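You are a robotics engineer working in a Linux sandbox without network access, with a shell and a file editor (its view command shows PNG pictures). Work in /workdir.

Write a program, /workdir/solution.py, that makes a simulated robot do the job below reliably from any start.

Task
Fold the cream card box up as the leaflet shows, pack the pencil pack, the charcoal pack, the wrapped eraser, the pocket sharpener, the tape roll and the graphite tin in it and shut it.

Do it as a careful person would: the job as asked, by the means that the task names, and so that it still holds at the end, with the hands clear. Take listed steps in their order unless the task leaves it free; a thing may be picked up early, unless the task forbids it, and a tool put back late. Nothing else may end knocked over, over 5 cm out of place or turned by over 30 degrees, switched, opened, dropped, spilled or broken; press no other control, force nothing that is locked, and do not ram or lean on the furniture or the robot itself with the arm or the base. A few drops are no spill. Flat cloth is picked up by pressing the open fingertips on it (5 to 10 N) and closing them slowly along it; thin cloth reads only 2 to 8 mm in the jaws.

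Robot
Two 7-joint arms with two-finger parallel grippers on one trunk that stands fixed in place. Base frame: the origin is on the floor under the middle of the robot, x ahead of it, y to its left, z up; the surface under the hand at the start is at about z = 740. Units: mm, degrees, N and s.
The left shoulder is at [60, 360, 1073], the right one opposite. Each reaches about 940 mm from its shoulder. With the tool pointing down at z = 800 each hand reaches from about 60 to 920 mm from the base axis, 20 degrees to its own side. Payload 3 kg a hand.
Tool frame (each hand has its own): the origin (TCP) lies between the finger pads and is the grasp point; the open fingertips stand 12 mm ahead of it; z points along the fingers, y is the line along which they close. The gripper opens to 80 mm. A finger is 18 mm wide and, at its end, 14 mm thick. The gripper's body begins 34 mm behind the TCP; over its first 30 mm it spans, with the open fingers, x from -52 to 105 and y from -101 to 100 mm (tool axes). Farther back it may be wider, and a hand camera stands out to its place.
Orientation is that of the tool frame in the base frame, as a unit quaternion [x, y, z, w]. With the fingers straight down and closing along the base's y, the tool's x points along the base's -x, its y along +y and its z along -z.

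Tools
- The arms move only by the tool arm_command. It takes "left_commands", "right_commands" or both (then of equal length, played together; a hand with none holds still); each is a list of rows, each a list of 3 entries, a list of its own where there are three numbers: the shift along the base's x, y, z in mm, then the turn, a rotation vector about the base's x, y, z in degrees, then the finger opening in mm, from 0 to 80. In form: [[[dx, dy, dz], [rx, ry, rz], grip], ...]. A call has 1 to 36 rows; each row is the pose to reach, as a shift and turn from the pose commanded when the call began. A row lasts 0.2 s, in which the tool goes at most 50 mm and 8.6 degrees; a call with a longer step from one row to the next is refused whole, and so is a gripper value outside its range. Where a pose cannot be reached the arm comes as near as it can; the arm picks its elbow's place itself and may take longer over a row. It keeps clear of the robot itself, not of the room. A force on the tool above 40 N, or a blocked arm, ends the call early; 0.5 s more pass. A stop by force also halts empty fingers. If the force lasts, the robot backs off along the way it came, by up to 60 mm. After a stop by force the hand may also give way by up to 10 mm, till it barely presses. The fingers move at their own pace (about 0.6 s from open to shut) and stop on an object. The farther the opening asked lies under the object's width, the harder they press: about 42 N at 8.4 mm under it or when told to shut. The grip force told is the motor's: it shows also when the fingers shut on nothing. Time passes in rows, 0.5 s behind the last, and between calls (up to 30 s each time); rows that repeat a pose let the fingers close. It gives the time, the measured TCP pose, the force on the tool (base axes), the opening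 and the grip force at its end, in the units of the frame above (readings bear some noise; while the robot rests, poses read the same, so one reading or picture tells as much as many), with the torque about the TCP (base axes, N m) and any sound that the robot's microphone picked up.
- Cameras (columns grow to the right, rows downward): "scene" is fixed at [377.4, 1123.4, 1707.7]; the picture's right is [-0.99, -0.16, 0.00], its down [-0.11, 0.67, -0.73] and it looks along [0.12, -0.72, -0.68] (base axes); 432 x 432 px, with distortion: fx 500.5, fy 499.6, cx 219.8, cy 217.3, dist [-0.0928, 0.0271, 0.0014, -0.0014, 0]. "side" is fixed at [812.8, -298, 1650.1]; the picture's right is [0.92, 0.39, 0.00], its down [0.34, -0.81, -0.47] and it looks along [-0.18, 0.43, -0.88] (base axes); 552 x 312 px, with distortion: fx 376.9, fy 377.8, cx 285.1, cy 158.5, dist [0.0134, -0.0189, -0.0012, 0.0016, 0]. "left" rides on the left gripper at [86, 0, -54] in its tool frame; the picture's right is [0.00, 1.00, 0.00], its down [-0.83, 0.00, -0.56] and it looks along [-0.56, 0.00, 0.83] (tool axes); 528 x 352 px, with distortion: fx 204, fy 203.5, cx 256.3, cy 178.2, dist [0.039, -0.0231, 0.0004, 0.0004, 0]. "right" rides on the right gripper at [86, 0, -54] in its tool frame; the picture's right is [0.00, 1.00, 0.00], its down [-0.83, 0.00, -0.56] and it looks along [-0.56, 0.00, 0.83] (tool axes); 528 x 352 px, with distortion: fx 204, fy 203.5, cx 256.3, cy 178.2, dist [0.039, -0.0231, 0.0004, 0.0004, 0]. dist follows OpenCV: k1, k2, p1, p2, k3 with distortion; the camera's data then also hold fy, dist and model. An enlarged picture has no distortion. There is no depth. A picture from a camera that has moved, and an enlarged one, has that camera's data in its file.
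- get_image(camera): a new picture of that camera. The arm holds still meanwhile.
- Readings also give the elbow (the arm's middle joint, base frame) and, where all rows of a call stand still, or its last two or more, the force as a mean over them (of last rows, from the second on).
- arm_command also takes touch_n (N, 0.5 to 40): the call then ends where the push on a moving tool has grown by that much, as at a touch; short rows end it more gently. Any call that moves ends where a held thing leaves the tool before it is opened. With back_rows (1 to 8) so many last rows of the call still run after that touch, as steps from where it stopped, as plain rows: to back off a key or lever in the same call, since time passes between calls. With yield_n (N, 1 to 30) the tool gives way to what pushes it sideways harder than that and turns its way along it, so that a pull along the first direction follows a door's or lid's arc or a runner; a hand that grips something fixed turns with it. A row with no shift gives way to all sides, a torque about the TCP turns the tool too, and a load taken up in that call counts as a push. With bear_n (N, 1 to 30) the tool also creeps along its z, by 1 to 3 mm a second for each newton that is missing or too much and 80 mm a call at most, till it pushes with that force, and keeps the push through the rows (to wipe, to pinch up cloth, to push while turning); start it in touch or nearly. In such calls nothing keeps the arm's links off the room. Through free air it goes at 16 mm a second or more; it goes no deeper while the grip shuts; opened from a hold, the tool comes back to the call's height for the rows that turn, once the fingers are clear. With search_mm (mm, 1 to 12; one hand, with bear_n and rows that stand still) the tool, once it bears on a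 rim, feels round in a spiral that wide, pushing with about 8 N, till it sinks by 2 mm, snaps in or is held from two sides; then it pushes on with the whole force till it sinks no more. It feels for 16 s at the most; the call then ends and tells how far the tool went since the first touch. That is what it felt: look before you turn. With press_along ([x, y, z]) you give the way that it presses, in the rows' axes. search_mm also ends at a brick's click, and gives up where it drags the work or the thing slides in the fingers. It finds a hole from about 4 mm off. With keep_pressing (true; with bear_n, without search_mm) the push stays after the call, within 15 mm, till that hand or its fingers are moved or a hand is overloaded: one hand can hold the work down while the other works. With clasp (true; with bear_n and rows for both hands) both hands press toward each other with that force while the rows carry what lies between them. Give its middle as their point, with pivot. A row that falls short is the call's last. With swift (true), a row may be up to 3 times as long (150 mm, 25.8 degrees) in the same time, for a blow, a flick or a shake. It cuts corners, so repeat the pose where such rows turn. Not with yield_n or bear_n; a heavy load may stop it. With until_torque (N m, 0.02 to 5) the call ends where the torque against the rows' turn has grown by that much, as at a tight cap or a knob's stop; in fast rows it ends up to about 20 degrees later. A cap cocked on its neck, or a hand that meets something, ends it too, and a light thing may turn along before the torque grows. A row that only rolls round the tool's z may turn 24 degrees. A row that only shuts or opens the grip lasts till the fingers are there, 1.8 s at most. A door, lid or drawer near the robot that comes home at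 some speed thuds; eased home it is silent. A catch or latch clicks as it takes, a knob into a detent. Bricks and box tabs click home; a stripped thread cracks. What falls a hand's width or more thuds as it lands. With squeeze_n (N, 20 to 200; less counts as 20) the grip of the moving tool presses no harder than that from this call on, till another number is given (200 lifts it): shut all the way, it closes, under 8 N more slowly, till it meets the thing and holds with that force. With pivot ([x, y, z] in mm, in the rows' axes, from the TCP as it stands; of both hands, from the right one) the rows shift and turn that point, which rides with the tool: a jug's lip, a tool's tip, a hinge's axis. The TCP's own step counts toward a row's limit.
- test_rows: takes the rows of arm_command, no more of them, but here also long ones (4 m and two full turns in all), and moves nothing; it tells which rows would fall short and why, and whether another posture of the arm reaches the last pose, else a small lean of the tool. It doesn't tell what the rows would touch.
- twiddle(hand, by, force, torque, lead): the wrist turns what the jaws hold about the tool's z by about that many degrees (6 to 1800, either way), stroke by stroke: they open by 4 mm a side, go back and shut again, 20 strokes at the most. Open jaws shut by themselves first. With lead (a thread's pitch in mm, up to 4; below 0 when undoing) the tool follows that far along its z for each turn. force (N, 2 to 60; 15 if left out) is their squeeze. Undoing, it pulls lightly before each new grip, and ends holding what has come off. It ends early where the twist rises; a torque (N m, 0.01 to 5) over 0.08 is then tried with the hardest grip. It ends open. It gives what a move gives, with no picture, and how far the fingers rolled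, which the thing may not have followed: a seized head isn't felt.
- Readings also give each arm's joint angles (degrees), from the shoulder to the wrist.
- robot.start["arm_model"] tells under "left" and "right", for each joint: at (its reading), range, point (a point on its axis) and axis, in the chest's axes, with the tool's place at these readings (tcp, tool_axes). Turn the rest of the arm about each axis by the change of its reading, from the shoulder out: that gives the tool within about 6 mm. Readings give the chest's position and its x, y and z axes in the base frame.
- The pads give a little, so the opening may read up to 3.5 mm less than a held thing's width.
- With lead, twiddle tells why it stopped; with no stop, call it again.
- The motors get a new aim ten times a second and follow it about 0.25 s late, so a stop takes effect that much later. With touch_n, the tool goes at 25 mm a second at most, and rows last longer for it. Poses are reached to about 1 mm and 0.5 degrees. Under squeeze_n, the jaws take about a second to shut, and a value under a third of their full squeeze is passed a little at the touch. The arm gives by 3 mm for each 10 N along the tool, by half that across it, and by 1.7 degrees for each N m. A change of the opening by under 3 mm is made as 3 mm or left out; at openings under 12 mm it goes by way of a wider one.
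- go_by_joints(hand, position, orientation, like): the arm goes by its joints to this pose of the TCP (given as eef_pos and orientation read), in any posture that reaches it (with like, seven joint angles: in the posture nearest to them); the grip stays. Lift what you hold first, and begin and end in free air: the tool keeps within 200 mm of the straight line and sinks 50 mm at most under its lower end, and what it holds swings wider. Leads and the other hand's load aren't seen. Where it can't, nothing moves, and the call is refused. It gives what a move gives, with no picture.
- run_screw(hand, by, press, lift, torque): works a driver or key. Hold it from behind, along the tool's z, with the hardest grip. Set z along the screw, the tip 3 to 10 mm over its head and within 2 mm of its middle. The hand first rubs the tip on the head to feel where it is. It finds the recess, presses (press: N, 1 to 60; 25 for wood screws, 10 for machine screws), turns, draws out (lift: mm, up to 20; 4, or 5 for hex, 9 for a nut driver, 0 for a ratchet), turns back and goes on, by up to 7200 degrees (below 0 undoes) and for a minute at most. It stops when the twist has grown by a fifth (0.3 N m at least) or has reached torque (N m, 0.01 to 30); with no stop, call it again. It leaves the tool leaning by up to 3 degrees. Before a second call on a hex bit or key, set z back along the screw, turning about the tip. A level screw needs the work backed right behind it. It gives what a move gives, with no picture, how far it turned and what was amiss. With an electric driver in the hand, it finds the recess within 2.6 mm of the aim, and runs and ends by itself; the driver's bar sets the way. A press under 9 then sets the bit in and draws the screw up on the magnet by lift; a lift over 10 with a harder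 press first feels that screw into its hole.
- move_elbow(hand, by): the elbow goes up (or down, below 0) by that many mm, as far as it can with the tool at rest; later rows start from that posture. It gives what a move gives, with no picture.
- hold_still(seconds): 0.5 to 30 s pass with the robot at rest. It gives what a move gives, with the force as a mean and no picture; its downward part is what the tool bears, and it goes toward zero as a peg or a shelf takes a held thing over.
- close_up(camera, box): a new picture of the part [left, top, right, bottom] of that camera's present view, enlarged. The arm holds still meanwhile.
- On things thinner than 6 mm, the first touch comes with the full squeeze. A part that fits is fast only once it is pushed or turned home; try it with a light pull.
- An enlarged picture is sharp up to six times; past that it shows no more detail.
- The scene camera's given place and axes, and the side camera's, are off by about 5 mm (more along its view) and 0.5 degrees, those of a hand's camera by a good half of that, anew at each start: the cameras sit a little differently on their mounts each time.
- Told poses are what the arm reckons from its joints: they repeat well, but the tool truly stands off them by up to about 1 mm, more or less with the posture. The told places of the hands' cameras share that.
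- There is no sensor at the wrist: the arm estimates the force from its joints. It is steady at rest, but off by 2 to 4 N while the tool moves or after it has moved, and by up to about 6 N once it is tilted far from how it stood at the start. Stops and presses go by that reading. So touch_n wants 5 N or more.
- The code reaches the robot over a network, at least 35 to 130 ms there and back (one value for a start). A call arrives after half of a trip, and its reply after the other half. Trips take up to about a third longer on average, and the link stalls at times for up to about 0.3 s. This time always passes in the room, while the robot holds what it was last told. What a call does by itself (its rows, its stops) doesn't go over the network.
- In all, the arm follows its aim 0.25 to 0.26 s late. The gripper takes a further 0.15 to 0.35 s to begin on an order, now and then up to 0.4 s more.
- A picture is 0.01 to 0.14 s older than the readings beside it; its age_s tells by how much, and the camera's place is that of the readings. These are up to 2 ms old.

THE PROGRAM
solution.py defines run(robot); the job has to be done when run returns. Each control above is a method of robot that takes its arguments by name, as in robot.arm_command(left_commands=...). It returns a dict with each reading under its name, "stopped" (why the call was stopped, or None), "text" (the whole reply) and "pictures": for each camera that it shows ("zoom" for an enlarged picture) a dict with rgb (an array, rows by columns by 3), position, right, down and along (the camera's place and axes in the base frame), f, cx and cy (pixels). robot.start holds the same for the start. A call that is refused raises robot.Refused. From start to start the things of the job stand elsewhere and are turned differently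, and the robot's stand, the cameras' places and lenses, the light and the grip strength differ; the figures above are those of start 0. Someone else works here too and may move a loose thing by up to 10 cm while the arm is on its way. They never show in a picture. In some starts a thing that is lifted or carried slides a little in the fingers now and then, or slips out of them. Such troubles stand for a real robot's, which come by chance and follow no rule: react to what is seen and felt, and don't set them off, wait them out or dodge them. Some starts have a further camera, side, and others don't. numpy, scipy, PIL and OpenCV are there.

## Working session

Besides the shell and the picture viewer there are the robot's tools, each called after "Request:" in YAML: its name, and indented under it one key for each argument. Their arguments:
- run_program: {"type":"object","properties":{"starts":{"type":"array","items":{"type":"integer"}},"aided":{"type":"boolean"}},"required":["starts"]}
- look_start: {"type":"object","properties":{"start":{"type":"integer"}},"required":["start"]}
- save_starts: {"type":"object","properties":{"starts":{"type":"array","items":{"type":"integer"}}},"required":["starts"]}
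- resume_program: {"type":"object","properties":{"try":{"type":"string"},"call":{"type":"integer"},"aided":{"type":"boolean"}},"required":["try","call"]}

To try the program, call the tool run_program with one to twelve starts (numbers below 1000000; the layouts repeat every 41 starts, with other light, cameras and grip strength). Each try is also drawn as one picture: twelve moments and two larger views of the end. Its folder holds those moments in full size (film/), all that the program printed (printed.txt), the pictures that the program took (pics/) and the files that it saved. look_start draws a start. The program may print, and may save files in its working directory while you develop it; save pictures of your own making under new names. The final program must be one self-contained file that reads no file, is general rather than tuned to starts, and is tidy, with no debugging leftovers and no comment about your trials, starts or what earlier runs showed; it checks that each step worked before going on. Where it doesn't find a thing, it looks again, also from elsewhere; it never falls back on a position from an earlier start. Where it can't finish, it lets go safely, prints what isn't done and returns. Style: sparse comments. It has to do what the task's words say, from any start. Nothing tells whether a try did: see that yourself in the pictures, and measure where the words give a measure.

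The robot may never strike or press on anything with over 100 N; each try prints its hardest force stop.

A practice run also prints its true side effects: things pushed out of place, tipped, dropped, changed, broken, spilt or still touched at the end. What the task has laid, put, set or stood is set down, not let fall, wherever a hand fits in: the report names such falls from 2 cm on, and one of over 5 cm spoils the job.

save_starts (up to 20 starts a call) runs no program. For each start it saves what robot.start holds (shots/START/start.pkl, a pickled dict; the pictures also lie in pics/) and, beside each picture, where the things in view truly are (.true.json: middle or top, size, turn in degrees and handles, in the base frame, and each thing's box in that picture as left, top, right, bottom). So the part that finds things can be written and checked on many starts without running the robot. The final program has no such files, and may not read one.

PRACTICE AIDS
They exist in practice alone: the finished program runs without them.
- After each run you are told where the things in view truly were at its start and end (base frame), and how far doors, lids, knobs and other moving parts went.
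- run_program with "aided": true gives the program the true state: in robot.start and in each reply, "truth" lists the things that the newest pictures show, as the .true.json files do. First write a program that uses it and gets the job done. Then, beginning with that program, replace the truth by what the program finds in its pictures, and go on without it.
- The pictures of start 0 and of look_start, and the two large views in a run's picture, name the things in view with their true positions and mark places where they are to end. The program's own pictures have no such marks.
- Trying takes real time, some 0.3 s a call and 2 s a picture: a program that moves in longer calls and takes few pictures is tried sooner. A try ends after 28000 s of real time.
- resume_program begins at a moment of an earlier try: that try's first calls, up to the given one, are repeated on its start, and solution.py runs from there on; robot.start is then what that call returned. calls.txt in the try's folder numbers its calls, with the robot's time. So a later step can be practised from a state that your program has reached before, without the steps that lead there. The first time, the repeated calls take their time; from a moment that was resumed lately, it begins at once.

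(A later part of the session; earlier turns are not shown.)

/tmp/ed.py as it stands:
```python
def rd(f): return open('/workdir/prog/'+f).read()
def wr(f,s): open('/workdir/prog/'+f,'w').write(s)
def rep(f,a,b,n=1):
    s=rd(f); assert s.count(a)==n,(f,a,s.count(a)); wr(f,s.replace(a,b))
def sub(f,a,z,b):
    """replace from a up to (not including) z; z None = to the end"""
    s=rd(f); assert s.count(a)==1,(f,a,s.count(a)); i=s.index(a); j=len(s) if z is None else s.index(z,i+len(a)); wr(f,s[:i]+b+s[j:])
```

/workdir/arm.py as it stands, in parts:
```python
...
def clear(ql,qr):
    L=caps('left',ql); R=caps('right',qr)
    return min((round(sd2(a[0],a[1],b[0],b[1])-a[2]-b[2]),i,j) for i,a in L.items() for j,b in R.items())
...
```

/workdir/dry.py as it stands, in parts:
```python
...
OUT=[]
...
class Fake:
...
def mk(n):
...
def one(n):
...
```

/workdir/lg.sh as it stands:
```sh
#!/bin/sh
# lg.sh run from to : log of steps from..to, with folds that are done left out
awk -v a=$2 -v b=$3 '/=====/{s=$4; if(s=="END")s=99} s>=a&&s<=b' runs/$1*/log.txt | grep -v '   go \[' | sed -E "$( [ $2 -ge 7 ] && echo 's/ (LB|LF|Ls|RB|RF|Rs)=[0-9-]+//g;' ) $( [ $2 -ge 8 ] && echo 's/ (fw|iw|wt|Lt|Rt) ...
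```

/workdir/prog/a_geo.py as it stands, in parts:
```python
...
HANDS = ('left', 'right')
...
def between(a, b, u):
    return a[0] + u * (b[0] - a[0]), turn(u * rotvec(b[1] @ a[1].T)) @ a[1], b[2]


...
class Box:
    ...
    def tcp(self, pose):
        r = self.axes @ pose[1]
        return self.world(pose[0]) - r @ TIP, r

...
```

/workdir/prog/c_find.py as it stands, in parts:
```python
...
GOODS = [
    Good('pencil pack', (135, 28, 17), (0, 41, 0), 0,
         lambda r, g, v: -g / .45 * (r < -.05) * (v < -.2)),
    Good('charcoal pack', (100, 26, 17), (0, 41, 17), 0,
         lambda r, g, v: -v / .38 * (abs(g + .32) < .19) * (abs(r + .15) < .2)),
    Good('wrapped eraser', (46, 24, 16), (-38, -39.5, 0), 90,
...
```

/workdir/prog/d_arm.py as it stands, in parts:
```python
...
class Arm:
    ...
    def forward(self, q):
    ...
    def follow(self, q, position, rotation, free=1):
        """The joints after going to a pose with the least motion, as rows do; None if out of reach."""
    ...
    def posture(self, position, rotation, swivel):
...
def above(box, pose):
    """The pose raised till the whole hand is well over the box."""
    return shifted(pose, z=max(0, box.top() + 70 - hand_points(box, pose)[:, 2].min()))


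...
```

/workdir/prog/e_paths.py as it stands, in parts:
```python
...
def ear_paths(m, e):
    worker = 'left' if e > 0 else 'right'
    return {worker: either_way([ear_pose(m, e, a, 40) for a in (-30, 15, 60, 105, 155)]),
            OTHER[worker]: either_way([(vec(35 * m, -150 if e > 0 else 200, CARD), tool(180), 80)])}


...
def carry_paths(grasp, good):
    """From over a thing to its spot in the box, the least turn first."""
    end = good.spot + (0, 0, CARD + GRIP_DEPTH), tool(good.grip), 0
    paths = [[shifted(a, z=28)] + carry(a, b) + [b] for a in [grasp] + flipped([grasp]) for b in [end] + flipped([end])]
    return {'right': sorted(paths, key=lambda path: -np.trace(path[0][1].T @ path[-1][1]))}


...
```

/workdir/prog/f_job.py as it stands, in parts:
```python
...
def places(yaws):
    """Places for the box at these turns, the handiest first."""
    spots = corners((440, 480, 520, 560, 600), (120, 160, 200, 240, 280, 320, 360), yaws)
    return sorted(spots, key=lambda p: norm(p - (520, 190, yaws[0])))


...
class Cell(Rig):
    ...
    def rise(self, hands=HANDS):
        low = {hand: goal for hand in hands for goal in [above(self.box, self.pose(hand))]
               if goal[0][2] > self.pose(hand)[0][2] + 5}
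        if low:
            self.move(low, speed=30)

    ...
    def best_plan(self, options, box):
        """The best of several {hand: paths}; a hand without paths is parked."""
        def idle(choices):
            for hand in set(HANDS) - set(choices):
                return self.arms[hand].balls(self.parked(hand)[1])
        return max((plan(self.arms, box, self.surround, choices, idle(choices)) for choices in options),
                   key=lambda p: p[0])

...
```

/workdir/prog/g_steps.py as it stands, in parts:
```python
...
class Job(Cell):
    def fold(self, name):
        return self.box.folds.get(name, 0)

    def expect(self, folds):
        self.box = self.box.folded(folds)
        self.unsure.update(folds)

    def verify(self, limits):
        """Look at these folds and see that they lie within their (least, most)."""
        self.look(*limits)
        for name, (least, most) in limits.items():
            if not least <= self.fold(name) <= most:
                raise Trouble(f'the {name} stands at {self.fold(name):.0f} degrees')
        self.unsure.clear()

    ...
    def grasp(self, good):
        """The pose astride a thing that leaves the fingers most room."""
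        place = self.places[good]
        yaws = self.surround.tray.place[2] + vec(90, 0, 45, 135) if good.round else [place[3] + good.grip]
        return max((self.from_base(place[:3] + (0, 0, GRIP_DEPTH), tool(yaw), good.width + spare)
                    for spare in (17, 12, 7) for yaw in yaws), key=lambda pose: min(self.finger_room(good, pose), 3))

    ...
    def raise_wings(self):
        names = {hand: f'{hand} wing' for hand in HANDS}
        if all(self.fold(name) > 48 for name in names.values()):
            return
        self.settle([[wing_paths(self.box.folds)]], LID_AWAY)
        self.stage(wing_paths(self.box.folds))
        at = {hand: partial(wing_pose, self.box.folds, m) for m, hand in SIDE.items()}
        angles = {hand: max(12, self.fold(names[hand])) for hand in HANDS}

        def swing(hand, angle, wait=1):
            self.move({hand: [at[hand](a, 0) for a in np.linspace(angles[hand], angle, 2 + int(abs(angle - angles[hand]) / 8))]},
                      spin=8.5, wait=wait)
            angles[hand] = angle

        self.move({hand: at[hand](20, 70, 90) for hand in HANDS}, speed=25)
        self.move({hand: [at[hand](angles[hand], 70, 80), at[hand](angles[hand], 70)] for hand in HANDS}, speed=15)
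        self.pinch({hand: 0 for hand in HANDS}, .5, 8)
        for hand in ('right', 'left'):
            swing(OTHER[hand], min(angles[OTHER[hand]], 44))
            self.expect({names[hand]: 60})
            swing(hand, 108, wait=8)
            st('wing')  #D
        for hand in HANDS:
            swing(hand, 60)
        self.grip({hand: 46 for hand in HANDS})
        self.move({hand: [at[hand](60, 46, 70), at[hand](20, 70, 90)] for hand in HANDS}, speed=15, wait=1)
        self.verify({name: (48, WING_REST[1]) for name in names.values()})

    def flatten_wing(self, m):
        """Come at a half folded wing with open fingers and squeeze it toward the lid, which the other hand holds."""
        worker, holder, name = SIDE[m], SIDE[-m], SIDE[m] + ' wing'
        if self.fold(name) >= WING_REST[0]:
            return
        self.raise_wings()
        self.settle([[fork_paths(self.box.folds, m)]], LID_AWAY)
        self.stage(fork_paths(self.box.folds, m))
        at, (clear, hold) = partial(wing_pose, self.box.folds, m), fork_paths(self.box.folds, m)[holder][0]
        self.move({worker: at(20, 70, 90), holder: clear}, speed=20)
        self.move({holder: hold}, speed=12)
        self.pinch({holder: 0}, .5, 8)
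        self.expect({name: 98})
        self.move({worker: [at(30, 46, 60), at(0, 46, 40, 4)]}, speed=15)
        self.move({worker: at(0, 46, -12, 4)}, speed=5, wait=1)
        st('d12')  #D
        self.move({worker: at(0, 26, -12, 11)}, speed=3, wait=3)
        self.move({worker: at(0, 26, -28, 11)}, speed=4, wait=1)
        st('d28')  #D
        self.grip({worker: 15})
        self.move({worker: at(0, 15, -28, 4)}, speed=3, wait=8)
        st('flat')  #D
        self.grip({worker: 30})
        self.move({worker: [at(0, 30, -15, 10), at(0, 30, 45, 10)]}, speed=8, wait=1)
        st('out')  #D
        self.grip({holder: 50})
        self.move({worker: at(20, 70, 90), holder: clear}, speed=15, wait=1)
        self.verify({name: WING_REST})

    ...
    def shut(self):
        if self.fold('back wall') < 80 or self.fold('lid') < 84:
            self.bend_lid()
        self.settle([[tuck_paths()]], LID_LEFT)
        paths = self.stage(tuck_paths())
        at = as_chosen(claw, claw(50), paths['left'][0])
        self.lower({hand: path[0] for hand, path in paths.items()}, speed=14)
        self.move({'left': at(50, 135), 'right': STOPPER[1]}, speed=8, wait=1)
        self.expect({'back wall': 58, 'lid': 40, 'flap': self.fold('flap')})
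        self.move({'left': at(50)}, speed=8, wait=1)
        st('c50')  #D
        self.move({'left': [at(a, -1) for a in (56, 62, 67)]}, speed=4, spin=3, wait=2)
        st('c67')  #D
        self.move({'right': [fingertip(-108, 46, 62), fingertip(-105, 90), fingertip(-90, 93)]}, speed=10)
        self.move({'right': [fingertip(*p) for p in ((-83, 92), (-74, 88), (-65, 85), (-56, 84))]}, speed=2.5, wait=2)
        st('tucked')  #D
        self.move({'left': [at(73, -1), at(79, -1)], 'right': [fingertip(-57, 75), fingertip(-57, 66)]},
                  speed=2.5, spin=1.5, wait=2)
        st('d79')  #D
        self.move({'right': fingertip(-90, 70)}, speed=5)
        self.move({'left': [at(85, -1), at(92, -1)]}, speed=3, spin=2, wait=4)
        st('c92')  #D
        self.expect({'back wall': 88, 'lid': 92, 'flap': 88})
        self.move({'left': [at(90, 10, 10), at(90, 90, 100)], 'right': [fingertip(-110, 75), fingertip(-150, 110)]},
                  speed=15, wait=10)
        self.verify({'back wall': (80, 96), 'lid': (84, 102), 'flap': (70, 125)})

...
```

Request:
resume_program:
  try: "061_start2"
  call: 375
  aided: true

```text
start 2: the program ran to its end; ended at 1199 s after 221 calls; force stops 0; side effects: none; picture: runs/062_start2/film.png
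truly, at the start (base frame, mm): cream card box middle [540.0, 159.0, 741.0], turned -94.0 degrees; pencil pack middle [459.0, -186.0, 753.0], turned 105.0 degrees; cream card box inside top [542.0, 159.0, 743.0], turned -94.0 degrees; charcoal pack middle [521.0, -179.0, 753.0], turned 105.0 degrees; wrapped eraser middle [590.0, -200.0, 753.0], turned 105.0 degrees; pocket sharpener middle [565.0, -108.0, 755.0], turned 105.0 degrees; tape roll middle [652.0, -184.0, 754.0], turned 105.0 degrees; graphite tin middle [627.0, -91.0, 754.0], turned 105.0 degrees; cream card box back wall middle [640.0, 152.0, 741.0], turned to -0.0 degrees (shut 90.0, open 0.0); goods tray middle [551.0, -161.0, 746.0], turned 105.0 degrees; cream card box lid middle [735.0, 147.0, 741.0], turned to 0.0 degrees (shut 90.0, open 0.0); cream card box left back ear middle [647.0, 277.0, 741.0], turned to 0.0 degrees (shut 90.0, open 0.0); cream card box right back ear middle [632.0, 28.0, 741.0], turned to 0.0 degrees (shut 90.0, open 0.0); cream card box left side middle [548.0, 284.0, 741.0], turned to 0.0 degrees (shut 90.0, open 0.0); cream card box right side middle [532.0, 34.0, 741.0], turned to 0.0 degrees (shut 90.0, open 0.0); cream card box left lid wing middle [745.0, 261.0, 741.0], turned to 0.0 degrees (shut 90.0, open 0.0)
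truly, at the end (base frame, mm): cream card box middle [514.0, 181.0, 741.0], turned -15.0 degrees; pencil pack middle [524.0, 219.0, 751.0], turned 165.0 degrees; cream card box inside top [514.0, 182.0, 743.0], turned -15.0 degrees; charcoal pack middle [524.0, 218.0, 768.0], turned 165.0 degrees; wrapped eraser middle [466.0, 149.0, 751.0], turned 165.0 degrees; pocket sharpener middle [539.0, 132.0, 753.0], turned 164.0 degrees; tape roll middle [474.0, 186.0, 752.0], turned 166.0 degrees; graphite tin middle [548.0, 171.0, 752.0], turned 164.0 degrees; cream card box wall top middle [495.0, 110.0, 789.0], turned to 78.6 degrees (shut 90.0, open 0.0); cream card box front wall middle [494.0, 106.0, 765.0], turned to 89.5 degrees (shut 90.0, open 0.0); cream card box inner wall middle [496.0, 113.0, 767.0], turned to 100.4 degrees (shut 90.0, open 0.0); cream card box lid flap middle [497.0, 118.0, 764.0], turned to 85.2 degrees (shut 90.0, open 0.0); cream card box right front ear middle [565.0, 91.0, 765.0], turned to 89.6 degrees (shut 90.0, open 0.0); cream card box left front ear middle [425.0, 128.0, 765.0], turned to 89.6 degrees (shut 90.0, open 0.0); cream card box back wall middle [533.0, 256.0, 765.0], turned to 87.4 degrees (shut 90.0, open 0.0); cream card box right back ear middle [605.0, 233.0, 765.0], turned to 89.4 degrees (shut 90.0, open 0.0)
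truly, parts that move: cream card box back wall turns from 90 (shut) to 0 (open) degrees: -0 at the start, -2 to 90.6 on the way, 87.4 at the end; cream card box lid turns from 90 (shut) to 0 (open) degrees: 0 at the start, -1.7 to 94.6 on the way, 94.5 at the end; cream card box left back ear turns from 90 (shut) to 0 (open) degrees: 0 at the start, -65.4 to 151.9 on the way, 89.4 at the end; cream card box right back ear turns from 90 (shut) to 0 (open) degrees: 0 at the start, -64.2 to 147.4 on the way, 89.4 at the end; cream card box left side turns from 90 (shut) to 0 (open) degrees: 0 at the start, 0 to 157 on the way, 89.6 at the end; cream card box right side turns from 90 (shut) to 0 (open) degrees: 0 at the start, 0 to 156.3 on the way, 89.6 at the end; cream card box left lid wing turns from 90 (shut) to 0 (open) degrees: 0 at the start, 0 to 159 on the way, 90.6 at the end; cream card box left front ear turns from 90 (shut) to 0 (open) degrees: -0 at the start, -63.2 to 151.6 on the way, 89.6 at the end
not done: shut the lid the flap stands at 65 degrees
```

```bash
cd /workdir; ./lg.sh 062_start2 16 99 190; cat /tmp/dry_all.txt
```

```text
375 714 ===== 16 raise the wings (real 935 cpu 1)
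375 714 settle 55.0 [520 200 -90]
375 714 routes [(23, 14), (23, 14), (23, 14)] now 25
375 714 stage 35 [34 25 15 99 -7 57 -114]
380 719 look [522.5 197.9 -13.6] bw=40 flap=58 lid=-2 [255.3 549] | box[-0.7 1]-0.4/0 flap=55
384 730 slid L[-339.7 -99.9 299.9][1.8 1.4 0.6]50 R[1.1 -74.2 24.7][-0.5 0.8 -0.7]10 box[-1 0]1.0/0
388 734 look [517.5 199 -89.8] bw=39 flap=58 lid=-2 [283.6 528] | box[-2 2.5]-0.2/0
388 734 stage 16 [-19 31 0 91 59 92 -70] [7 32 15 93 71 57 -59]
393 742 look [521.5 200.8 -90.1] bw=40 flap=57 lid=-3 [162.7 229] | box[-0.2 -1.5]0.1/0 flap=55
398 754 wing L[-115 197.6 101.5][2.4 3.1 -0.4]3 R[90.5 188.5 113.5][-1.7 0.2 -0.2]3 box[-0.2 -2.5]0.1/0 Lw=11 Rw=107 bw=38 flap=54
400 762 wing L[-92.3 188.8 112.6][-2.7 0.3 -0.8]3 R[111.6 192 109.2][4.3 -0.1 0.2]3 box[1.8 -3.4]1.1/0 Lw=108 Rw=45 bw=37 flap=54
406 770 look [518.3 200.2 -89.8] Lw=57 Rw=22 bw=39 flap=57 lid=-1 [99.9 404] [23.1 66] [18.1 73] | box[-0.8 -0.3]-0.2/0 Lw=58 Rw=58 flap=54
406 770 !! TROUBLE the box was lost from view
406 770 L[-181.4 181.2 122.9][2.6 3.1 -0.3]70 R[181.1 180.9 123.6][1.3 -0.5 -1.3]70 box[-0.2 -3.5]0.1/0 Lw=58 Rw=58 flap=54
417 791 over [515.5 200.9 -89.8] Lw=57 Rw=59 bw=39 flap=56 lid=-2 [530.1 1034] | box[-0.1 2.5]-0.2/0 Rw=58 flap=54
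417 791 ===== 17 fold the left wing in (real 1100 cpu 17)
417 791 stage 15 [-31 32 15 91 53 88 -68] [34 27 0 102 39 23 -13]
422 804 look [518.4 201.4 -89.9] Lw=58 Rw=58 bw=39 flap=56 lid=-2 [169.8 246] | box[0.4 -0.4]-0.1/0 Lw=58 Rw=58 bw=38 flap=54
427 816 d12 L[-85.9 198.3 100.9][-2.6 2.8 -0.4]46 R[108.2 191.2 110.3][3.4 0.9 -0.4]3 box[0.4 0.6]-0.1/0 Lw=117 Rw=59 bw=38 flap=54
429 820 d28 L[-70.5 194 106.2][-2 3.4 0.2]26 R[108.3 190.8 110.7][3.9 1 0.5]3 box[1.4 0.6]-0.1/0 Lw=141 Rw=59 bw=38 flap=54
431 824 flat L[-69.8 198.2 100.7][-0.4 2.9 1.8]14 R[108 190.3 110.4][3.1 0.9 0.1]3 box[0.4 -0.4]-0.1/0 Lw=159 Rw=58 bw=38 flap=54
433 829 out L[-141.8 194.6 105.4][3 3.5 0.3]30 R[107 190.9 110.6][-0.4 0.9 0.1]3 box[-1.6 0.6]-0.1/0 Lw=91 Rw=58 bw=38 flap=54
437 833 look [518.8 203.1 -90.5] Lw=97 Rw=57 bw=39 flap=56 lid=-1 [127.4 361] [22.9 56] | box[0.1 0.2]0.5/0 Lw=91 Rw=58 bw=38 flap=54
437 833 ===== 18 fold the right wing in (real 1195 cpu 19)
437 833 stage 17 [8 30 15 95 72 56 -61] [-24 11 30 127 -31 24 33]
443 844 look [520.4 204 -90.2] Lw=93 Rw=57 bw=39 flap=57 lid=-1 [128.4 239] | box[1 -1.4]0.2/0 Lw=91 Rw=58 bw=38 flap=54
448 856 d12 L[-97.5 189.2 111.8][-1.7 0.3 -0.9]3 R[85.9 199 100.7][6.8 0.7 0.7]46 box[2 -1.4]1.2/0 Lw=93 Rw=115 bw=37 flap=54
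450 860 d28 L[-97 189.3 112.3][-0.8 -0.6 -0.5]3 R[69.9 194.3 106.5][6.7 0.8 -1.1]26 box[-0 -1.4]0.2/0 Lw=93 Rw=141 bw=38 flap=54
451 861 >> arm_command stopped in row 1 (right hand): the held thing left the tool; the commanded pose is now the measured one
453 865 flat L[-96.2 189.4 112.2][0.5 0.4 -0.5]3 R[69.4 198.6 101.2][4.6 -0.8 2]14 box[1 -1.4]0.2/0 Lw=93 Rw=159 bw=38 flap=54
455 870 out L[-95.8 189.5 112.5][2.3 0.1 -0.6]3 R[142.5 194.9 106][2.3 -0.8 -0.6]30 box[1 -1.4]0.2/0 Lw=93 Rw=92 bw=38 flap=54
459 873 look [519.9 201.8 -89.8] Lw=91 Rw=97 bw=38 flap=57 lid=-1 [80.5 294] [7.1 34] | box[-1.2 0.1]-0.2/0 Lw=91 Rw=92 bw=38 flap=54
459 873 !! TROUBLE the box was lost from view
459 873 L[-92.5 151.9 160.3][1.1 -0.2 -0.5]50 R[181.5 182.3 122][3 0.2 -1.4]70 box[1 -0.4]0.2/0 Lw=91 Rw=92 bw=38 flap=54
470 891 over [517.7 202.4 -89.9] Lw=92 Rw=90 bw=36 flap=56 [558.2 1000] | box[-0.6 2.3]-0.1/0 Rw=92 flap=54
470 891 ===== 19 bend the lid (real 1303 cpu 27)
470 891 settle 60.0 [520 200 -15]
470 891 routes [(23, 14), (23, 14), (23, 14)] now 25
470 891 stage 38 [43 29 15 93 -8 59 -29]
474 898 look [517.3 202.6 -89.7] Lw=92 Rw=91 bw=36 flap=56 lid=1 [299.1 570] | box[-0.3 2.7]-0.3/0
478 909 slid L[-184.4 302.1 300.1][0.8 -0.8 0.6]50 R[0.2 -73 25.6][0.5 -0.1 0.5]10 box[1 0.3]0.0/0
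482 913 look [519.4 199 -14.9] Lw=93 Rw=90 bw=35 flap=56 lid=1 [313.5 581] | box[1.3 1.4]-0.1/0 flap=54
482 913 stage 14 [-39 29 15 100 39 99 41] [30 12 15 125 117 29 41]
487 923 look [520.6 199.2 -15.1] Lw=93 Rw=90 bw=34 flap=56 lid=1 [330 581] | box[0.2 0.8]0.1/0 Lw=91 Rw=91 flap=54
492 940 pushed L[-0.1 25.4 77.7][3.6 -0.7 3.3]0 R[-0.2 -82.4 38][-0.1 -4.8 -2]50 box[0.2 0.8]0.1/0 bw=90 flap=54 lid=67
497 947 look [520.7 197.9 -15] Lw=94 Rw=93 bw=46 flap=54 lid=37 [280 536] [5 8] [58.4 97] | box[-0.2 2.1]0.0/0 Lw=91 Rw=91 flap=54 lid=34
497 947 ===== 20 shut the lid (real 1396 cpu 35)
497 947 stage 14 [-32 9 15 111 34 87 -43] [30 6 15 126 109 27 52]
502 957 look [520.7 198.8 -14.7] Lw=96 Rw=93 bw=47 flap=54 lid=37 [295.7 583] | box[0 1.3]-0.3/0 Lw=91 Rw=91 flap=54 lid=34
506 968 c50 L[0.1 53.3 66.1][1.7 2.4 1.5]70 R[1 -82.7 38.9][-0.7 -3.6 -0.1]50 box[0.3 0.3]-0.3/0 bw=90 lid=50
507 970 c67 L[0.5 47.3 59.4][1.5 2.5 3.1]70 R[0.2 -83 38.6][-0.6 -3.5 -0.7]50 box[0.3 0.3]-0.3/0 bw=90 flap=54 lid=66
509 976 tucked L[1.1 48.2 59.3][1.9 6.1 2.4]70 R[0.8 -63.6 77.3][0.7 -7.9 0.2]50 box[0.8 -1.6]-0.3/0 bw=87 flap=106 lid=70
510 979 d79 L[0.7 46 54.5][3.1 6.9 5.3]70 R[1.6 -65.8 58.6][1.4 -9.1 -2]50 box[0.8 -1.6]-0.3/0 bw=87 flap=115 lid=80
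512 984 c92 L[0.3 41.9 44.5][0.5 0.1 1.8]70 R[0.5 -96.4 63.4][0 -1.7 -0.3]50 box[0.3 -3.8]-0.3/0 bw=88 flap=85 lid=95
515 988 look [519.7 194.2 -14.7] Lw=96 Rw=93 bw=86 flap=64 lid=92 [274.4 570] [63 103] [62.3 157] [21.2 34] | box[0.1 0.8]-0.3/0 bw=88 flap=85
515 988 !! TROUBLE the flap stands at 64 degrees
515 988 L[0 137.8 145.5][1.9 -0.6 0.9]70 R[0.4 -151.6 103.3][0.2 -0.1 -1.2]50 box[0.1 0.8]-0.3/0 bw=88 flap=85
524 1007 over [518.4 195 -15] Lw=96 Rw=93 bw=85 flap=108 lid=94 [495 906] | box[1.6 0.5]0.0/0 Lw=91 flap=85 lid=95
524 1007 stage 14 [-31 21 15 117 34 71 -50] [28 23 15 124 127 33 26]
529 1029 look [519 193.9 -14.9] Lw=96 Rw=93 bw=84 flap=108 lid=92 [226.6 523] | box[0.7 1.4]-0.1/0 Lw=91 flap=85 lid=95
533 1038 c50 L[-0.7 53.6 65.6][2.8 3 -0.4]70 R[0.6 -83.5 38.4][0 -3.2 -0.7]50 box[0.3 -0.8]-0.1/0 bw=90 flap=88 lid=93
534 1040 c67 L[-0.4 46.3 58.4][1.7 2.2 -0.5]70 R[0.6 -83.6 38.4][0.2 -4.2 -0.6]50 box[0.3 -0.8]-0.1/0 bw=90 flap=89 lid=92
536 1047 tucked L[-0.3 45.9 58.2][1 0.6 1]70 R[0.1 -62.4 77.6][-0.3 -2.6 -0.4]50 box[0.1 -4]-0.1/0 bw=87 flap=85 lid=94
537 1049 d79 L[-0.4 42.8 52.1][2.5 -0.2 1.5]70 R[-0.2 -63.3 59.8][0.5 -0.8 1.2]50 box[0.1 -4]-0.1/0 bw=87 flap=85 lid=94
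539 1054 c92 L[-0.4 41.4 44.5][1.1 -0.3 3]70 R[0.3 -95.8 63][0.3 -0.6 -0.3]50 box[0.3 -5]-0.1/0 bw=87 flap=85 lid=94
542 1059 look [518.5 189 -14.8] Lw=96 Rw=93 bw=87 flap=66 lid=92 [312.2 625] [67.6 101] [46.3 154] [22.2 34] | box[-0.5 -0.1]-0.2/0 bw=87 flap=85
542 1059 !! TROUBLE the flap stands at 66 degrees
542 1059 L[-1.6 137.5 145.6][0.2 -1 0.3]70 R[-1 -151.5 103.4][0.6 -2.1 -2]50 box[-0.5 -0.1]-0.2/0 bw=87 flap=85
551 1077 over [516.8 189.6 -15] Lw=96 Rw=93 bw=85 flap=64 lid=93 [484.6 877] | box[1.3 -0.2]-0.0/0 Lw=91 flap=85 lid=94
551 1077 stage 14 [-30 21 15 118 34 71 -50] [28 22 15 125 127 33 26]
556 1098 look [517.2 188.4 -15] Lw=96 Rw=93 bw=85 flap=64 lid=92 [223 488] | box[0.6 0.7]-0.0/0 Lw=91 flap=85 lid=94
560 1107 c50 L[-0.2 54.1 66.2][2.3 3.6 -0.6]70 R[0.4 -82.8 37.7][0.8 -5.5 -0.2]50 box[-0.1 -0.5]-0.0/0 bw=89 flap=87 lid=93
561 1109 c67 L[-0.2 47.5 58.7][1.9 3.3 0.4]70 R[0.2 -82.4 37.9][0.5 -5.7 -0.1]50 box[-0.4 0.5]-0.0/0 bw=90 flap=89 lid=92
563 1115 tucked L[0.1 46.5 58.8][2.6 -0.3 0.7]70 R[0.1 -61.2 77][-0.9 -1.3 -1.2]50 box[-0.3 -3.6]-0.0/0 bw=87 flap=85 lid=94
564 1118 d79 L[-0.2 43.2 52.2][0.8 0.4 1.2]70 R[0.3 -62.4 58.9][-0.8 -1.9 -1.4]50 box[-0.3 -3.6]-0.0/0 bw=87 flap=85 lid=94
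566 1123 c92 L[0.1 41.9 44.7][0.9 -0.6 2.8]70 R[0.6 -95.2 63.2][0.1 -0.6 -0.4]50 box[-0.3 -3.6]-0.0/0 bw=87 flap=85 lid=94
569 1128 look [515.8 184.4 -14.7] Lw=96 Rw=93 bw=87 flap=65 lid=92 [268 563] [62.9 100] [54.8 157] [20.5 34] | box[0 0.6]-0.3/0 bw=87 flap=85
569 1128 !! TROUBLE the flap stands at 65 degrees
569 1128 L[1.1 137.8 146.1][1.7 -1.7 0.9]70 R[0.3 -151.3 103][0.8 -0.9 -0.8]50 box[0 0.6]-0.3/0 bw=87 flap=85
578 1146 over [514.5 184.9 -15.2] Lw=96 Rw=93 bw=85 flap=72 lid=95 [531.8 936] | box[1.4 0.4]0.2/0 Lw=91 flap=85 lid=94
578 1146 stage 14 [-30 20 15 119 35 70 -50] [27 22 15 126 127 34 25]
583 1168 look [515.2 184.1 -14.8] Lw=96 Rw=93 bw=85 flap=72 lid=93 [240.9 544] | box[0.6 1.1]-0.2/0 Lw=91 flap=85 lid=94
587 1177 c50 L[0.1 54.5 66.4][3.2 3.1 -1]70 R[-0.1 -82.7 37.9][-1.3 -3.2 -0.9]50 box[-0.1 -0.1]-0.2/0 bw=89 flap=87 lid=93
588 1180 c67 L[0.1 47 59][1.5 4.1 -0.7]70 R[-0.1 -82.6 37.9][-1.2 -3.3 -0.7]50 box[-0.1 -0.1]-0.2/0 bw=90 flap=89 lid=91
590 1186 tucked L[-0.2 46.7 58.7][1.9 0.9 -0.5]70 R[-0.1 -61.9 77.1][0.4 -1.8 -0.8]50 box[-0.3 -3.3]-0.2/0 bw=87 flap=86 lid=94
591 1189 d79 L[-0.2 43.9 52.5][1.5 -0.1 -0]70 R[-0.1 -62.7 58.7][2 -1 -0.3]50 box[-0.3 -3.3]-0.2/0 bw=87 flap=86 lid=94
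593 1194 c92 L[0.3 42.3 44.9][2 0.9 2.9]70 R[-0.1 -95.6 62.9][-0.5 -3 -0.3]50 box[-0.3 -3.3]-0.2/0 bw=87 flap=85 lid=94
596 1198 look [513.9 180.1 -14.7] Lw=96 Rw=93 bw=86 flap=65 lid=93 [302.3 585] [70 103] [64.3 157] [24.1 34] | box[-0.2 0.8]-0.3/0 bw=87 flap=85
596 1198 !! TROUBLE the flap stands at 65 degrees
596 1198 L[0 138.1 145.4][1.2 -1.2 0.5]70 R[-0.4 -151 102.8][0.8 -0.8 -0.7]50 box[-0.2 0.8]-0.3/0 bw=87 flap=85
596 1198 GAVE UP the flap stands at 65 degrees
0 edge 337 t 777 cpu 18 >520,240,-15 >520,200,-90 >520,200,-15 
1 edge 362 t 795 cpu 20 >520,200,-90 >520,200,-15 >520,200,-90 >520,200,-15 
2 edge 312 t 766 cpu 16 >520,200,-15 >520,200,-90 >520,200,-15 
3 edge 367 t 773 cpu 17 >520,240,-15 >520,200,-90 >520,200,-15 
4 edge 282 t 492 cpu 14 >520,200,-15 !!13:a pose was out of reach 
5 edge 282 t 778 cpu 16 >520,200,-15 >520,200,-90 >520,200,-15 
6 edge 372 t 776 cpu 17 >520,200,-15 >520,200,-90 >520,200,-15 
7 edge 422 t 162 cpu 8 >520,200,0 !!3:a pose was out of reach 
8 edge 272 t 800 cpu 18 >520,200,-15 >520,200,-90 >520,200,-15 
9 edge 252 t 771 cpu 17 [3:r25g6] >520,200,-15 >520,200,-90 >520,200,-15 
10 edge 287 t 813 cpu 17 [2:r15g5] >520,200,-15 >520,200,-90 >520,200,-75 >520,200,-105 >520,200,-15 
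11 edge 372 t 826 cpu 23 >520,200,-90 >520,200,-15 >520,200,-90 >520,200,-15 
12 edge 297 t 782 cpu 17 >520,200,-15 >520,200,-90 >520,200,-15 
13 edge 392 t 779 cpu 18 >520,200,-15 >520,200,-90 >520,200,-15 
14 edge 267 t 816 cpu 18 >520,200,-15 >520,200,-90 >520,200,-75 >520,200,-105 >520,200,-15 
15 edge 212 t 850 cpu 27 >480,200,-90 >520,200,-15 >520,200,-90 >520,200,-75 >520,200,-105 >520,200,-15 
16 edge 377 t 839 cpu 35 >520,200,-90 >520,200,-15 >520,200,-90 >520,200,-15 
17 edge 377 t 802 cpu 19 >520,200,-90 >520,200,-15 >520,200,-90 >520,200,-15 
18 edge 332 t 771 cpu 17 >520,240,-15 >520,200,-90 >520,200,-15 
19 edge 217 t 831 cpu 20 >440,200,-75 [2:r-0g20] [3:r22g1] >520,200,-15 >520,200,-90 >520,200,-75 >520,200,-105 >520,200,-15 
20 edge 432 t 785 cpu 25 >520,200,-90 >560,200,-15 
21 edge 392 t 780 cpu 19 >520,200,-15 >520,200,-90 >520,200,-15 
22 edge 382 t 833 cpu 29 >520,200,-90 >520,200,-15 >520,200,-90 >520,200,-15 
23 edge 332 t 801 cpu 19 >520,200,-90 >520,200,-15 >520,200,-90 >520,200,-15 
24 edge 377 t 817 cpu 29 >520,200,-90 >520,240,-15 >520,200,-90 >520,200,-15 
25 edge 387 t 788 cpu 17 >520,200,-15 >520,200,-90 >520,200,-15 
26 edge 267 t 782 cpu 18 >520,200,-15 >520,200,-90 >520,200,-15 
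27 edge 367 t 808 cpu 19 >520,200,-90 >520,200,-15 >520,200,-90 >520,200,-15 
28 edge 267 t 794 cpu 18 >520,200,-15 >520,200,-90 >520,200,-15 
29 edge 292 t 772 cpu 18 >520,200,-15 >520,200,-90 >520,200,-15 
30 edge 222 t 805 cpu 19 >480,200,-90 >520,200,-15 >520,200,-90 >520,200,-15 
31 edge 377 t 773 cpu 18 >520,200,-15 >520,200,-90 >520,200,-15 
32 edge 277 t 768 cpu 17 >520,200,-15 >520,200,-90 >520,200,-15 
33 edge 322 t 794 cpu 19 >520,200,-90 >520,240,-15 >520,200,-90 >520,200,-15 
34 edge 302 t 797 cpu 17 >520,200,-15 >520,200,-90 >520,200,-15 
35 edge 422 t 185 cpu 10 >520,200,-90 >520,200,0 !!3:a pose was out of reach 
36 edge 287 t 787 cpu 17 >520,200,-90 >520,200,-15 >520,200,-90 >520,200,-15 
37 edge 222 t 778 cpu 17 >520,200,-15 >520,200,-90 >520,200,-15 
38 edge 317 t 790 cpu 18 >480,200,-90 >520,200,-15 >520,200,-90 >520,200,-15 
39 edge 392 t 804 cpu 17 >520,200,-90 >520,200,-15 >520,200,-90 >520,200,-15 
```

View /workdir/runs/062_start2/film.png

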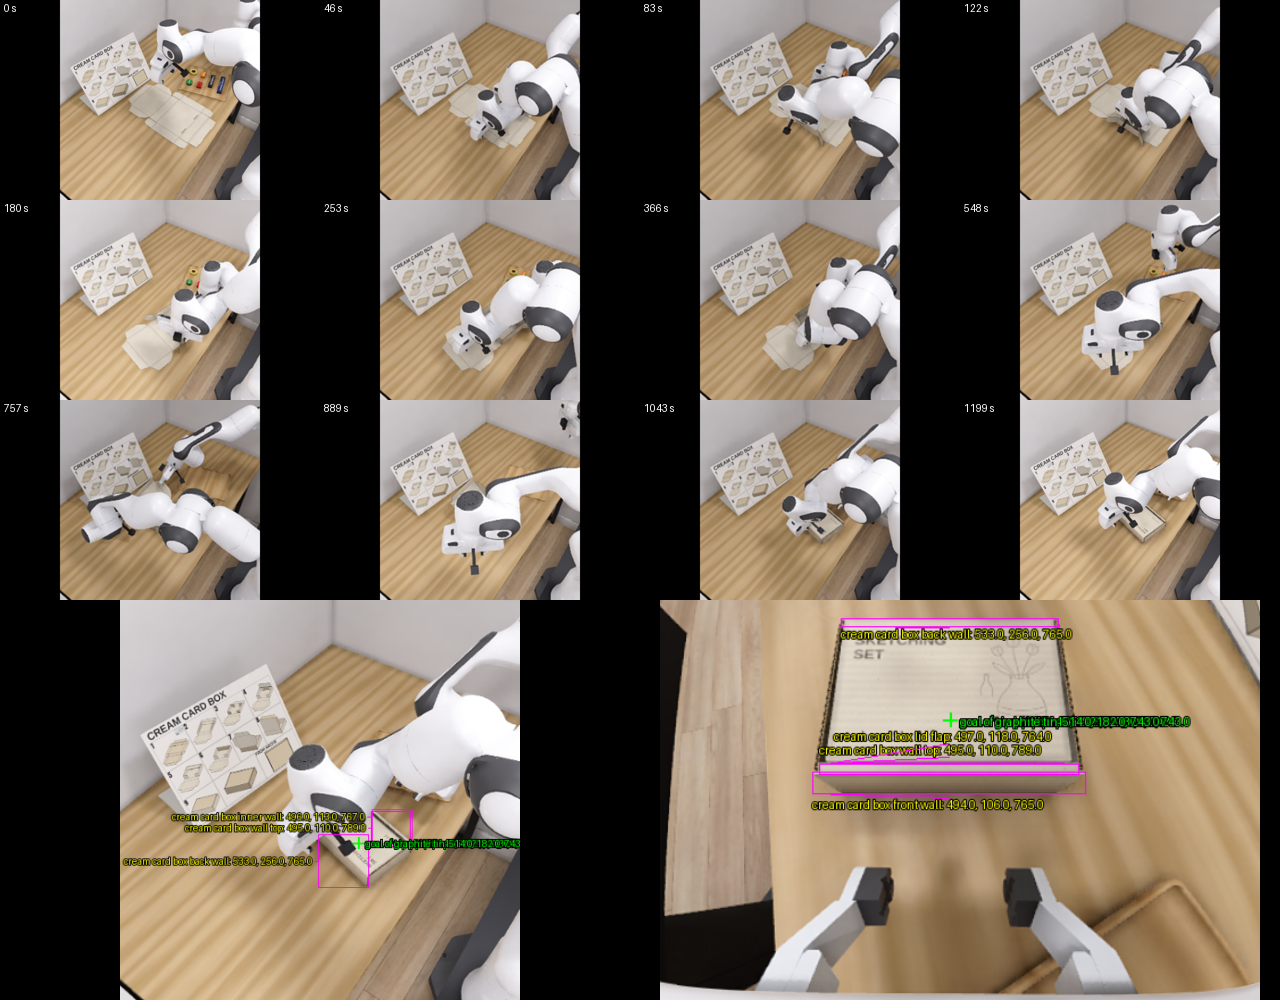

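```bash
cd /workdir; cat > /tmp/e2.py <<'EOF'
exec(open('/tmp/ed.py').read())
E,F,G='e_paths.py','f_job.py','g_steps.py'
rep(G,"self.verify({'back wall': (80, 96), 'lid': (84, 102), 'flap': (70, 125)})","self.verify({'back wall': (80, 96), 'lid': (86, 102)})")
rep(G,"self.expect({'back wall': 58, 'lid': 40, 'flap': self.fold('flap')})","self.expect({'back wall': 52, 'lid': 40})")
rep(G,"""for hand in HANDS}, speed=15, wait=1)
        self.verify({name: (48""","""for hand in HANDS}, speed=15)
        self.rise()
        self.verify({name: (48""")
rep(G,"""holder: clear}, speed=15, wait=1)
""","""holder: clear}, speed=15)
        self.rise()
""")
EOF
python3 /tmp/e2.py; export OMP_NUM_THREADS=1; python3 dry.py -v 4 7 35 19 10 > /tmp/dv.txt; grep -n -B6 -E "OUT OF" /tmp/dv.txt | cut -c1-150; awk '/^19 edge/,/^== 4/' /tmp/dv.txt | cut -c1-150;  awk '/^10 edge/,0' /tmp/dv.txt | awk '/^== 2 /,/^== 3/; /^== 17/,/^== 19/' | cut -c1-150
```

```text
51-  stage 10 [  -4.   -8.   30.  160.    9.   26. -147.]
52-  go ['right'] 25
53-   room 6 gap 145 cpu 0
54-== 13 pack the graphite tin 474
55-  stage 6 [ -38.  -25.   60.  167.   42.   33. -183.]
56-  go ['right'] 25
57:OUT OF REACH right [545.3 159.5 816. ] [-118.2  -49.   161.6   86.    18.7   48.  -212.3]
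--
69-  settle 75.0 [520. 200.   0.]
70-  routes [(22, 20), (21, 22), (16, 28)] now 25
71-  stage 19 [ 12.  21.  15. 122.  -8.  38.  32.]
72-  go ['right', 'left'] 25
73-  stage 9 [-43. -22.  60. 165.  38.  32. -78.] [ 29.  23.  15. 118.  -9.  40.  50.]
74-  go ['left', 'right'] 25
75:OUT OF REACH left [464.3 268.6 779.8] [-150.7  -18.4  167.7  151.    19.5   11.6 -187.3]
--
91-  settle 75.0 [520. 200.   0.]
92-  routes [(18, 20), (16, 28), (11, 18)] now 25
93-  stage 19 [ 14.  15.  15. 132.  -6.  34.  34.]
94-  go ['right', 'left'] 25
95-  stage 9 [-43. -22.  60. 165.  38.  32. -78.] [ 29.  23.  15. 118.  -9.  40.  50.]
96-  go ['left', 'right'] 25
97:OUT OF REACH left [464.3 268.6 779.8] [-150.8  -18.4  167.7  151.1   19.4   11.6 -187.3]
19 edge 217 t 830 cpu 16 >440,200,-75 [2:r-0g20] [3:r22g1] >520,200,-15 >520,200,-90 >520,200,-75 >520,200,-105 >520,200,-15 
== 1 fold side 1 0
  stage 13 [ 27.  31.  15. 106.  -7.  46. -14.] [-12.  -9.  45. 161. -72.  17.  75.]
  go ['left', 'right'] 25
   room 11 gap 18 cpu 4
== 2 fold side 2 59
  settle 55.0 [440. 200. -75.]
  routes [(24, 9), (24, 10), (24, 10)] now 25
  stage 30 [ 28.  29.  15. 108. -11.  44. -10.]
  go ['left', 'right'] 25
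  stage 10 [-45. -19.  60. 163.  38.  31.  -5.] [ 22.  31.  30. 112. -11.  36. -49.]
  go ['right', 'left'] 25
   room -0 gap 20 cpu 3
== 3 fold the left back ear 137
  stage 7 [-61.   9.  60. 145. -16.  31.  58.] [  12.   43.   60.  114.  -48.   53. -187.]
  go ['right', 'left', 'right'] 17
   room 22 gap 1 cpu 0
== 4 fold the right back ear 173
== 2 fold side 2 62
  stage 8 [ 13.   9.   0. 139.   2.  35. -63.] [ 68.  34.   0.  97. -29.  61.  71.]
  go ['right', 'left'] 25
   room 15 gap 5 cpu 1
== 3 fold the left back ear 125
== 17 fold the left wing in 619
  settle 55.0 [520. 200. -75.]
  routes [(24, 4), (24, 4), (24, 4)] now 25
  stage 38 [ 43.  28.  15.  93.  -8.  60. -30.]
  go ['left', 'right'] 25
  stage 21 [-38.  16.  15. 113.  63.  78. -75.] [ 22.  36.  15.  88.  26.  30. -17.]
  go ['left', 'right'] 25
   room 21 gap 112 cpu 1
== 18 fold the right wing in 670
  settle 55.0 [ 520.  200. -105.]
  routes [(24, 6), (24, 6), (24, 7)] now 25
  stage 38 [ 41.  26.  15.  97.  -8.  58. -46.]
  go ['left', 'right'] 25
  stage 16 [  8.  15.  15. 117.  91.  43. -71.] [-36.  16.  45. 125. -35.  21.  24.]
  go ['right', 'left'] 25
   room 15 gap 95 cpu 1
== 19 bend the lid 723
```

```bash
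cd /workdir; cat > /tmp/t.py <<'EOF'
import sys; N=[int(a) for a in sys.argv[1:]]; sys.argv=['x']
exec(open('/workdir/dry.py').read().split("if __name__")[0])
def sig(arm,q):
    points,axes,r=arm.forward(q); J=np.c_[np.cross(axes,points[7]-points[:7]),300*axes].T
    return np.linalg.svd(J,compute_uv=False)[-1]
S={}
_ac=Fake.arm_command
def ac(s,**k):
    r=_ac(s,**k)
    for h in HANDS:
        v=sig(s.arms[h],s.q[h])
        if v<S.get(h,(999,))[0]: S[h]=(v,s.q[h].round())
    return r
Fake.arm_command=ac
_r=Fake.reset
def rs(s):
    if S and min(v[0] for v in S.values())<75: print('  ',[o for o in OUT if o.startswith('==')][-1],*[f'{h[0]} {v[0]:.0f} {v[1]}' for h,v in S.items() if v[0]<75])
    S.clear(); _r(s)
Fake.reset=rs
for n in N:
    print(n); r=one(n); print(r[2])
j=mk(0); print(j.arms['left'].low,j.arms['left'].high,j.arms['right'].low,j.arms['right'].high)
EOF
export OMP_NUM_THREADS=1; python3 /tmp/t.py 0 4 7 19 10
```

```text
0
   == 3 fold the left back ear 121 l 42 [-59.   1.  63. 151.  -2.  28.  -7.]
   == 7 roll the front wall over 261 l 37 [-57.   0.  60. 153.  -5.  21.  -7.]
   == 8 pack the pencil pack 342 r 30 [55. 76. -2. 41.  2. 63. 68.]
   == 9 pack the charcoal pack 370 r 29 [55. 77. -3. 41.  3. 63. 68.]
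   == 13 pack the graphite tin 470 r 62 [ 48.  67.   4.  58.  -5.  55. -23.]
   == 16 raise the wings 559 r 68 [ 70.  71. -52.  61.  22.  57.  45.]
   == 18 fold the right wing in 648 l 64 [-18.  19.  21. 128. -52.  15.  52.] r 70 [ 14.  72.  19.  56.  72.  67. -74.]
>520,240,-15 >520,200,-90 >520,200,-15
4Traceback (most recent call last):
  File "/tmp/t.py", line 21, in <module>
    print(n); r=one(n); print(r[2])
                ~~~^^^
  File "<string>", line 73, in one
  File "<string>", line 64, in mk
  File "<string>", line 15, in __init__
  File "/tmp/t.py", line 17, in rs
    if S and min(v[0] for v in S.values())<75: print('  ',[o for o in OUT if o.startswith('==')][-1],*[f'{h[0]} {v[0]:.0f} {v[1]}' for h,v in S.items() if v[0]<75])
                                                          ~~~~~~~~~~~~~~~~~~~~~~~~~~~~~~~~~~~~~~^^^^
IndexError: list index out of range
```

```bash
cd /workdir; sed -i 's/    print(n); r=one(n)/    S.clear(); print(n); r=one(n); R=None/' /tmp/t.py; cat >> /tmp/t.py <<'EOF'
EOF
cat > /tmp/t2.py <<'EOF'
import sys; N=[int(a) for a in sys.argv[1:]]; sys.argv=['x']
exec(open('/workdir/dry.py').read().split("if __name__")[0])
def sig(arm,q):
    points,axes,r=arm.forward(q); J=np.c_[np.cross(axes,points[7]-points[:7]),300*axes].T
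    return np.linalg.svd(J,compute_uv=False)[-1]
def trace(j,hand,path,sw,fine):
    arm=j.arms[hand]; st=above(j.box,path[0]); q=arm.posture(*j.box.tcp(st),sw); out=[]
    P=[st]+path
    for a,b in zip(P,P[1:]):
        for k in range(1,fine+1):
            q=arm.follow(q,*j.box.tcp(between(a,b,k/fine)))
            if q is None: return print(out,'none')
        out.append(f'{sig(arm,q):.0f}:{q[:4].round()}')
    print(fine,*out)
j=mk(7); j.box=Box((520,200,0),{'left side':90,'right side':90})
for path in ear_paths(-1,1)['left']:
  for f in (1,6): trace(j,'left',path,60,f)
j=mk(4); j.box=Box((520,200,-15),{'left side':90,'right side':90,'front wall':90}); g=GOODS[5]; print(j.places[g])
m,w=j.best_plan([carry_paths(j.grasp(g),g)],j.box); print(m,w['right'].joints)
for f in (1,6): trace(j,'right',w['right'].path,60,f)
print(j.arms['left'].low,j.arms['left'].high,j.arms['right'].low,j.arms['right'].high)
EOF
export OMP_NUM_THREADS=1; python3 /tmp/t2.py;  python3 /tmp/t.py 19 10
```

```text
1 56:[-59.  24.  50. 158.] 76:[-64.  31.  55. 152.] 96:[-63.  39.  59. 147.] 108:[-61.  44.  62. 144.] 112:[-60.  47.  65. 147.]
6 39:[-35.  16.  30. 160.] 55:[-46.  22.  40. 154.] 75:[-50.  29.  47. 148.] 89:[-51.  34.  53. 145.] 94:[-53.  38.  59. 147.]
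1 56:[-59.  24.  50. 158.] 76:[-63.  31.  55. 152.] 96:[-63.  39.  59. 147.] 108:[-61.  44.  62. 144.] 112:[-60.  47.  65. 147.]
6 39:[-35.  16.  30. 160.] 56:[-46.  22.  40. 154.] 75:[-50.  29.  47. 148.] 89:[-51.  34.  53. 145.] 94:[-53.  38.  59. 147.]
[ 379.1 -296.3  745.  -104. ]
8.98645718932326 [ -39.5  -40.2   60.   165.    47.7   49.1 -188.3]
1 32:[-121.  -12.  145.  164.] 32:[-121.  -12.  145.  164.] 43:[-112.  -15.  142.  159.] 58:[-106.  -19.  141.  153.] 75:[-102.  -24.  140.  147.] 93:[-98. -29. 139. 139.] 110:[-96. -34. 138. 131.] 124:[-95. -40. 138. 122.] 131:[-94. -43. 135. 113.] 125:[-95. -50. 135. 102.] 113:[-98. -57. 135.  89.] 91:[-103.  -64.  135.   73.] 88:[-104.  -70.  138.   70.]
6 36:[-111.  -14.  136.  163.] 36:[-111.  -14.  136.  163.] 48:[-103.  -18.  134.  158.] 63:[-98. -22. 133. 152.] 81:[-94. -27. 133. 146.] 99:[-92. -32. 133. 138.] 115:[-91. -38. 133. 130.] 127:[-91. -43. 132. 121.] 132:[-90. -47. 130. 112.] 126:[-92. -53. 130. 101.] 113:[-95. -59. 131.  88.] 91:[-100.  -66.  131.   72.] 88:[-102.  -72.  134.   69.]
[-164.  -99. -164.   30. -164.    0. -209.] [164.  99. 164. 174. 164. 179. 119.] [-164.  -99. -164.   30. -164.    0. -209.] [164.  99. 164. 174. 164. 179. 119.]
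19
   == 1 fold side 1 0 l 44 [-18. -10.  50. 160. -71.  16.  74.]
   == 2 fold side 2 59 l 28 [-54.   8.  54. 164. -23.  12.  37.]
   == 3 fold the left back ear 137 l 59 [-61.   9.  60. 145. -16.  31.  58.]
   == 7 roll the front wall over 283 l 38 [-52.   1.  60. 152.  -9.  22.   1.]
   == 8 pack the pencil pack 363 r 73 [  37.   67.   24.   63.  -27.   55. -102.]
   == 9 pack the charcoal pack 390 r 73 [  38.   67.   23.   63.  -26.   55. -102.]
   == 10 pack the wrapped eraser 417 r 66 [  -3.   23.   13.  149.  -29.   11. -154.]
   == 11 pack the pocket sharpener 442 r 67 [ -16.   23.   14.  148.  -29.   11. -167.]
   == 12 pack the tape roll 467 r 44 [ -32.   16.   38.  159.  -49.   13. -139.]
   == 13 pack the graphite tin 493 r 42 [ -24.   12.   20.  161.  -27.    9. -170.]
   == 16 raise the wings 584 r 68 [ 70.  71. -52.  61.  22.  57.  45.]
   == 18 fold the right wing in 688 l 69 [-25.  25.  33. 123. -52.  15.  37.]
>440,200,-75 [2:r-0g20] [3:r22g1] >520,200,-15 >520,200,-90 >520,200,-75 >520,200,-105 >520,200,-15
10
   == 3 fold the left back ear 125 l 53 [  3.  14.   0. 160.  -0.   6. 111.]
   == 7 roll the front wall over 267 l 38 [-52.   1.  60. 152.  -9.  22.   1.]
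   == 8 pack the pencil pack 347 r 73 [  47.   64.    8.   64.   -9.   53. -109.]
   == 9 pack the charcoal pack 373 r 73 [  47.   65.    8.   64.   -9.   52. -109.]
   == 16 raise the wings 565 r 68 [ 70.  71. -52.  61.  22.  57.  45.]
   == 18 fold the right wing in 670 l 69 [-25.  25.  32. 123. -52.  15.  37.]
[2:r15g5] >520,200,-15 >520,200,-90 >520,200,-75 >520,200,-105 >520,200,-15
   == 20 shut the lid 777 r 68 [ 35.  36.  14. 110. 120.  18.  33.]
[-164.  -99. -164.   30. -164.    0. -209.] [164.  99. 164. 174. 164. 179. 119.] [-164.  -99. -164.   30. -164.    0. -209.] [164.  99. 164. 174. 164. 179. 119.]
```

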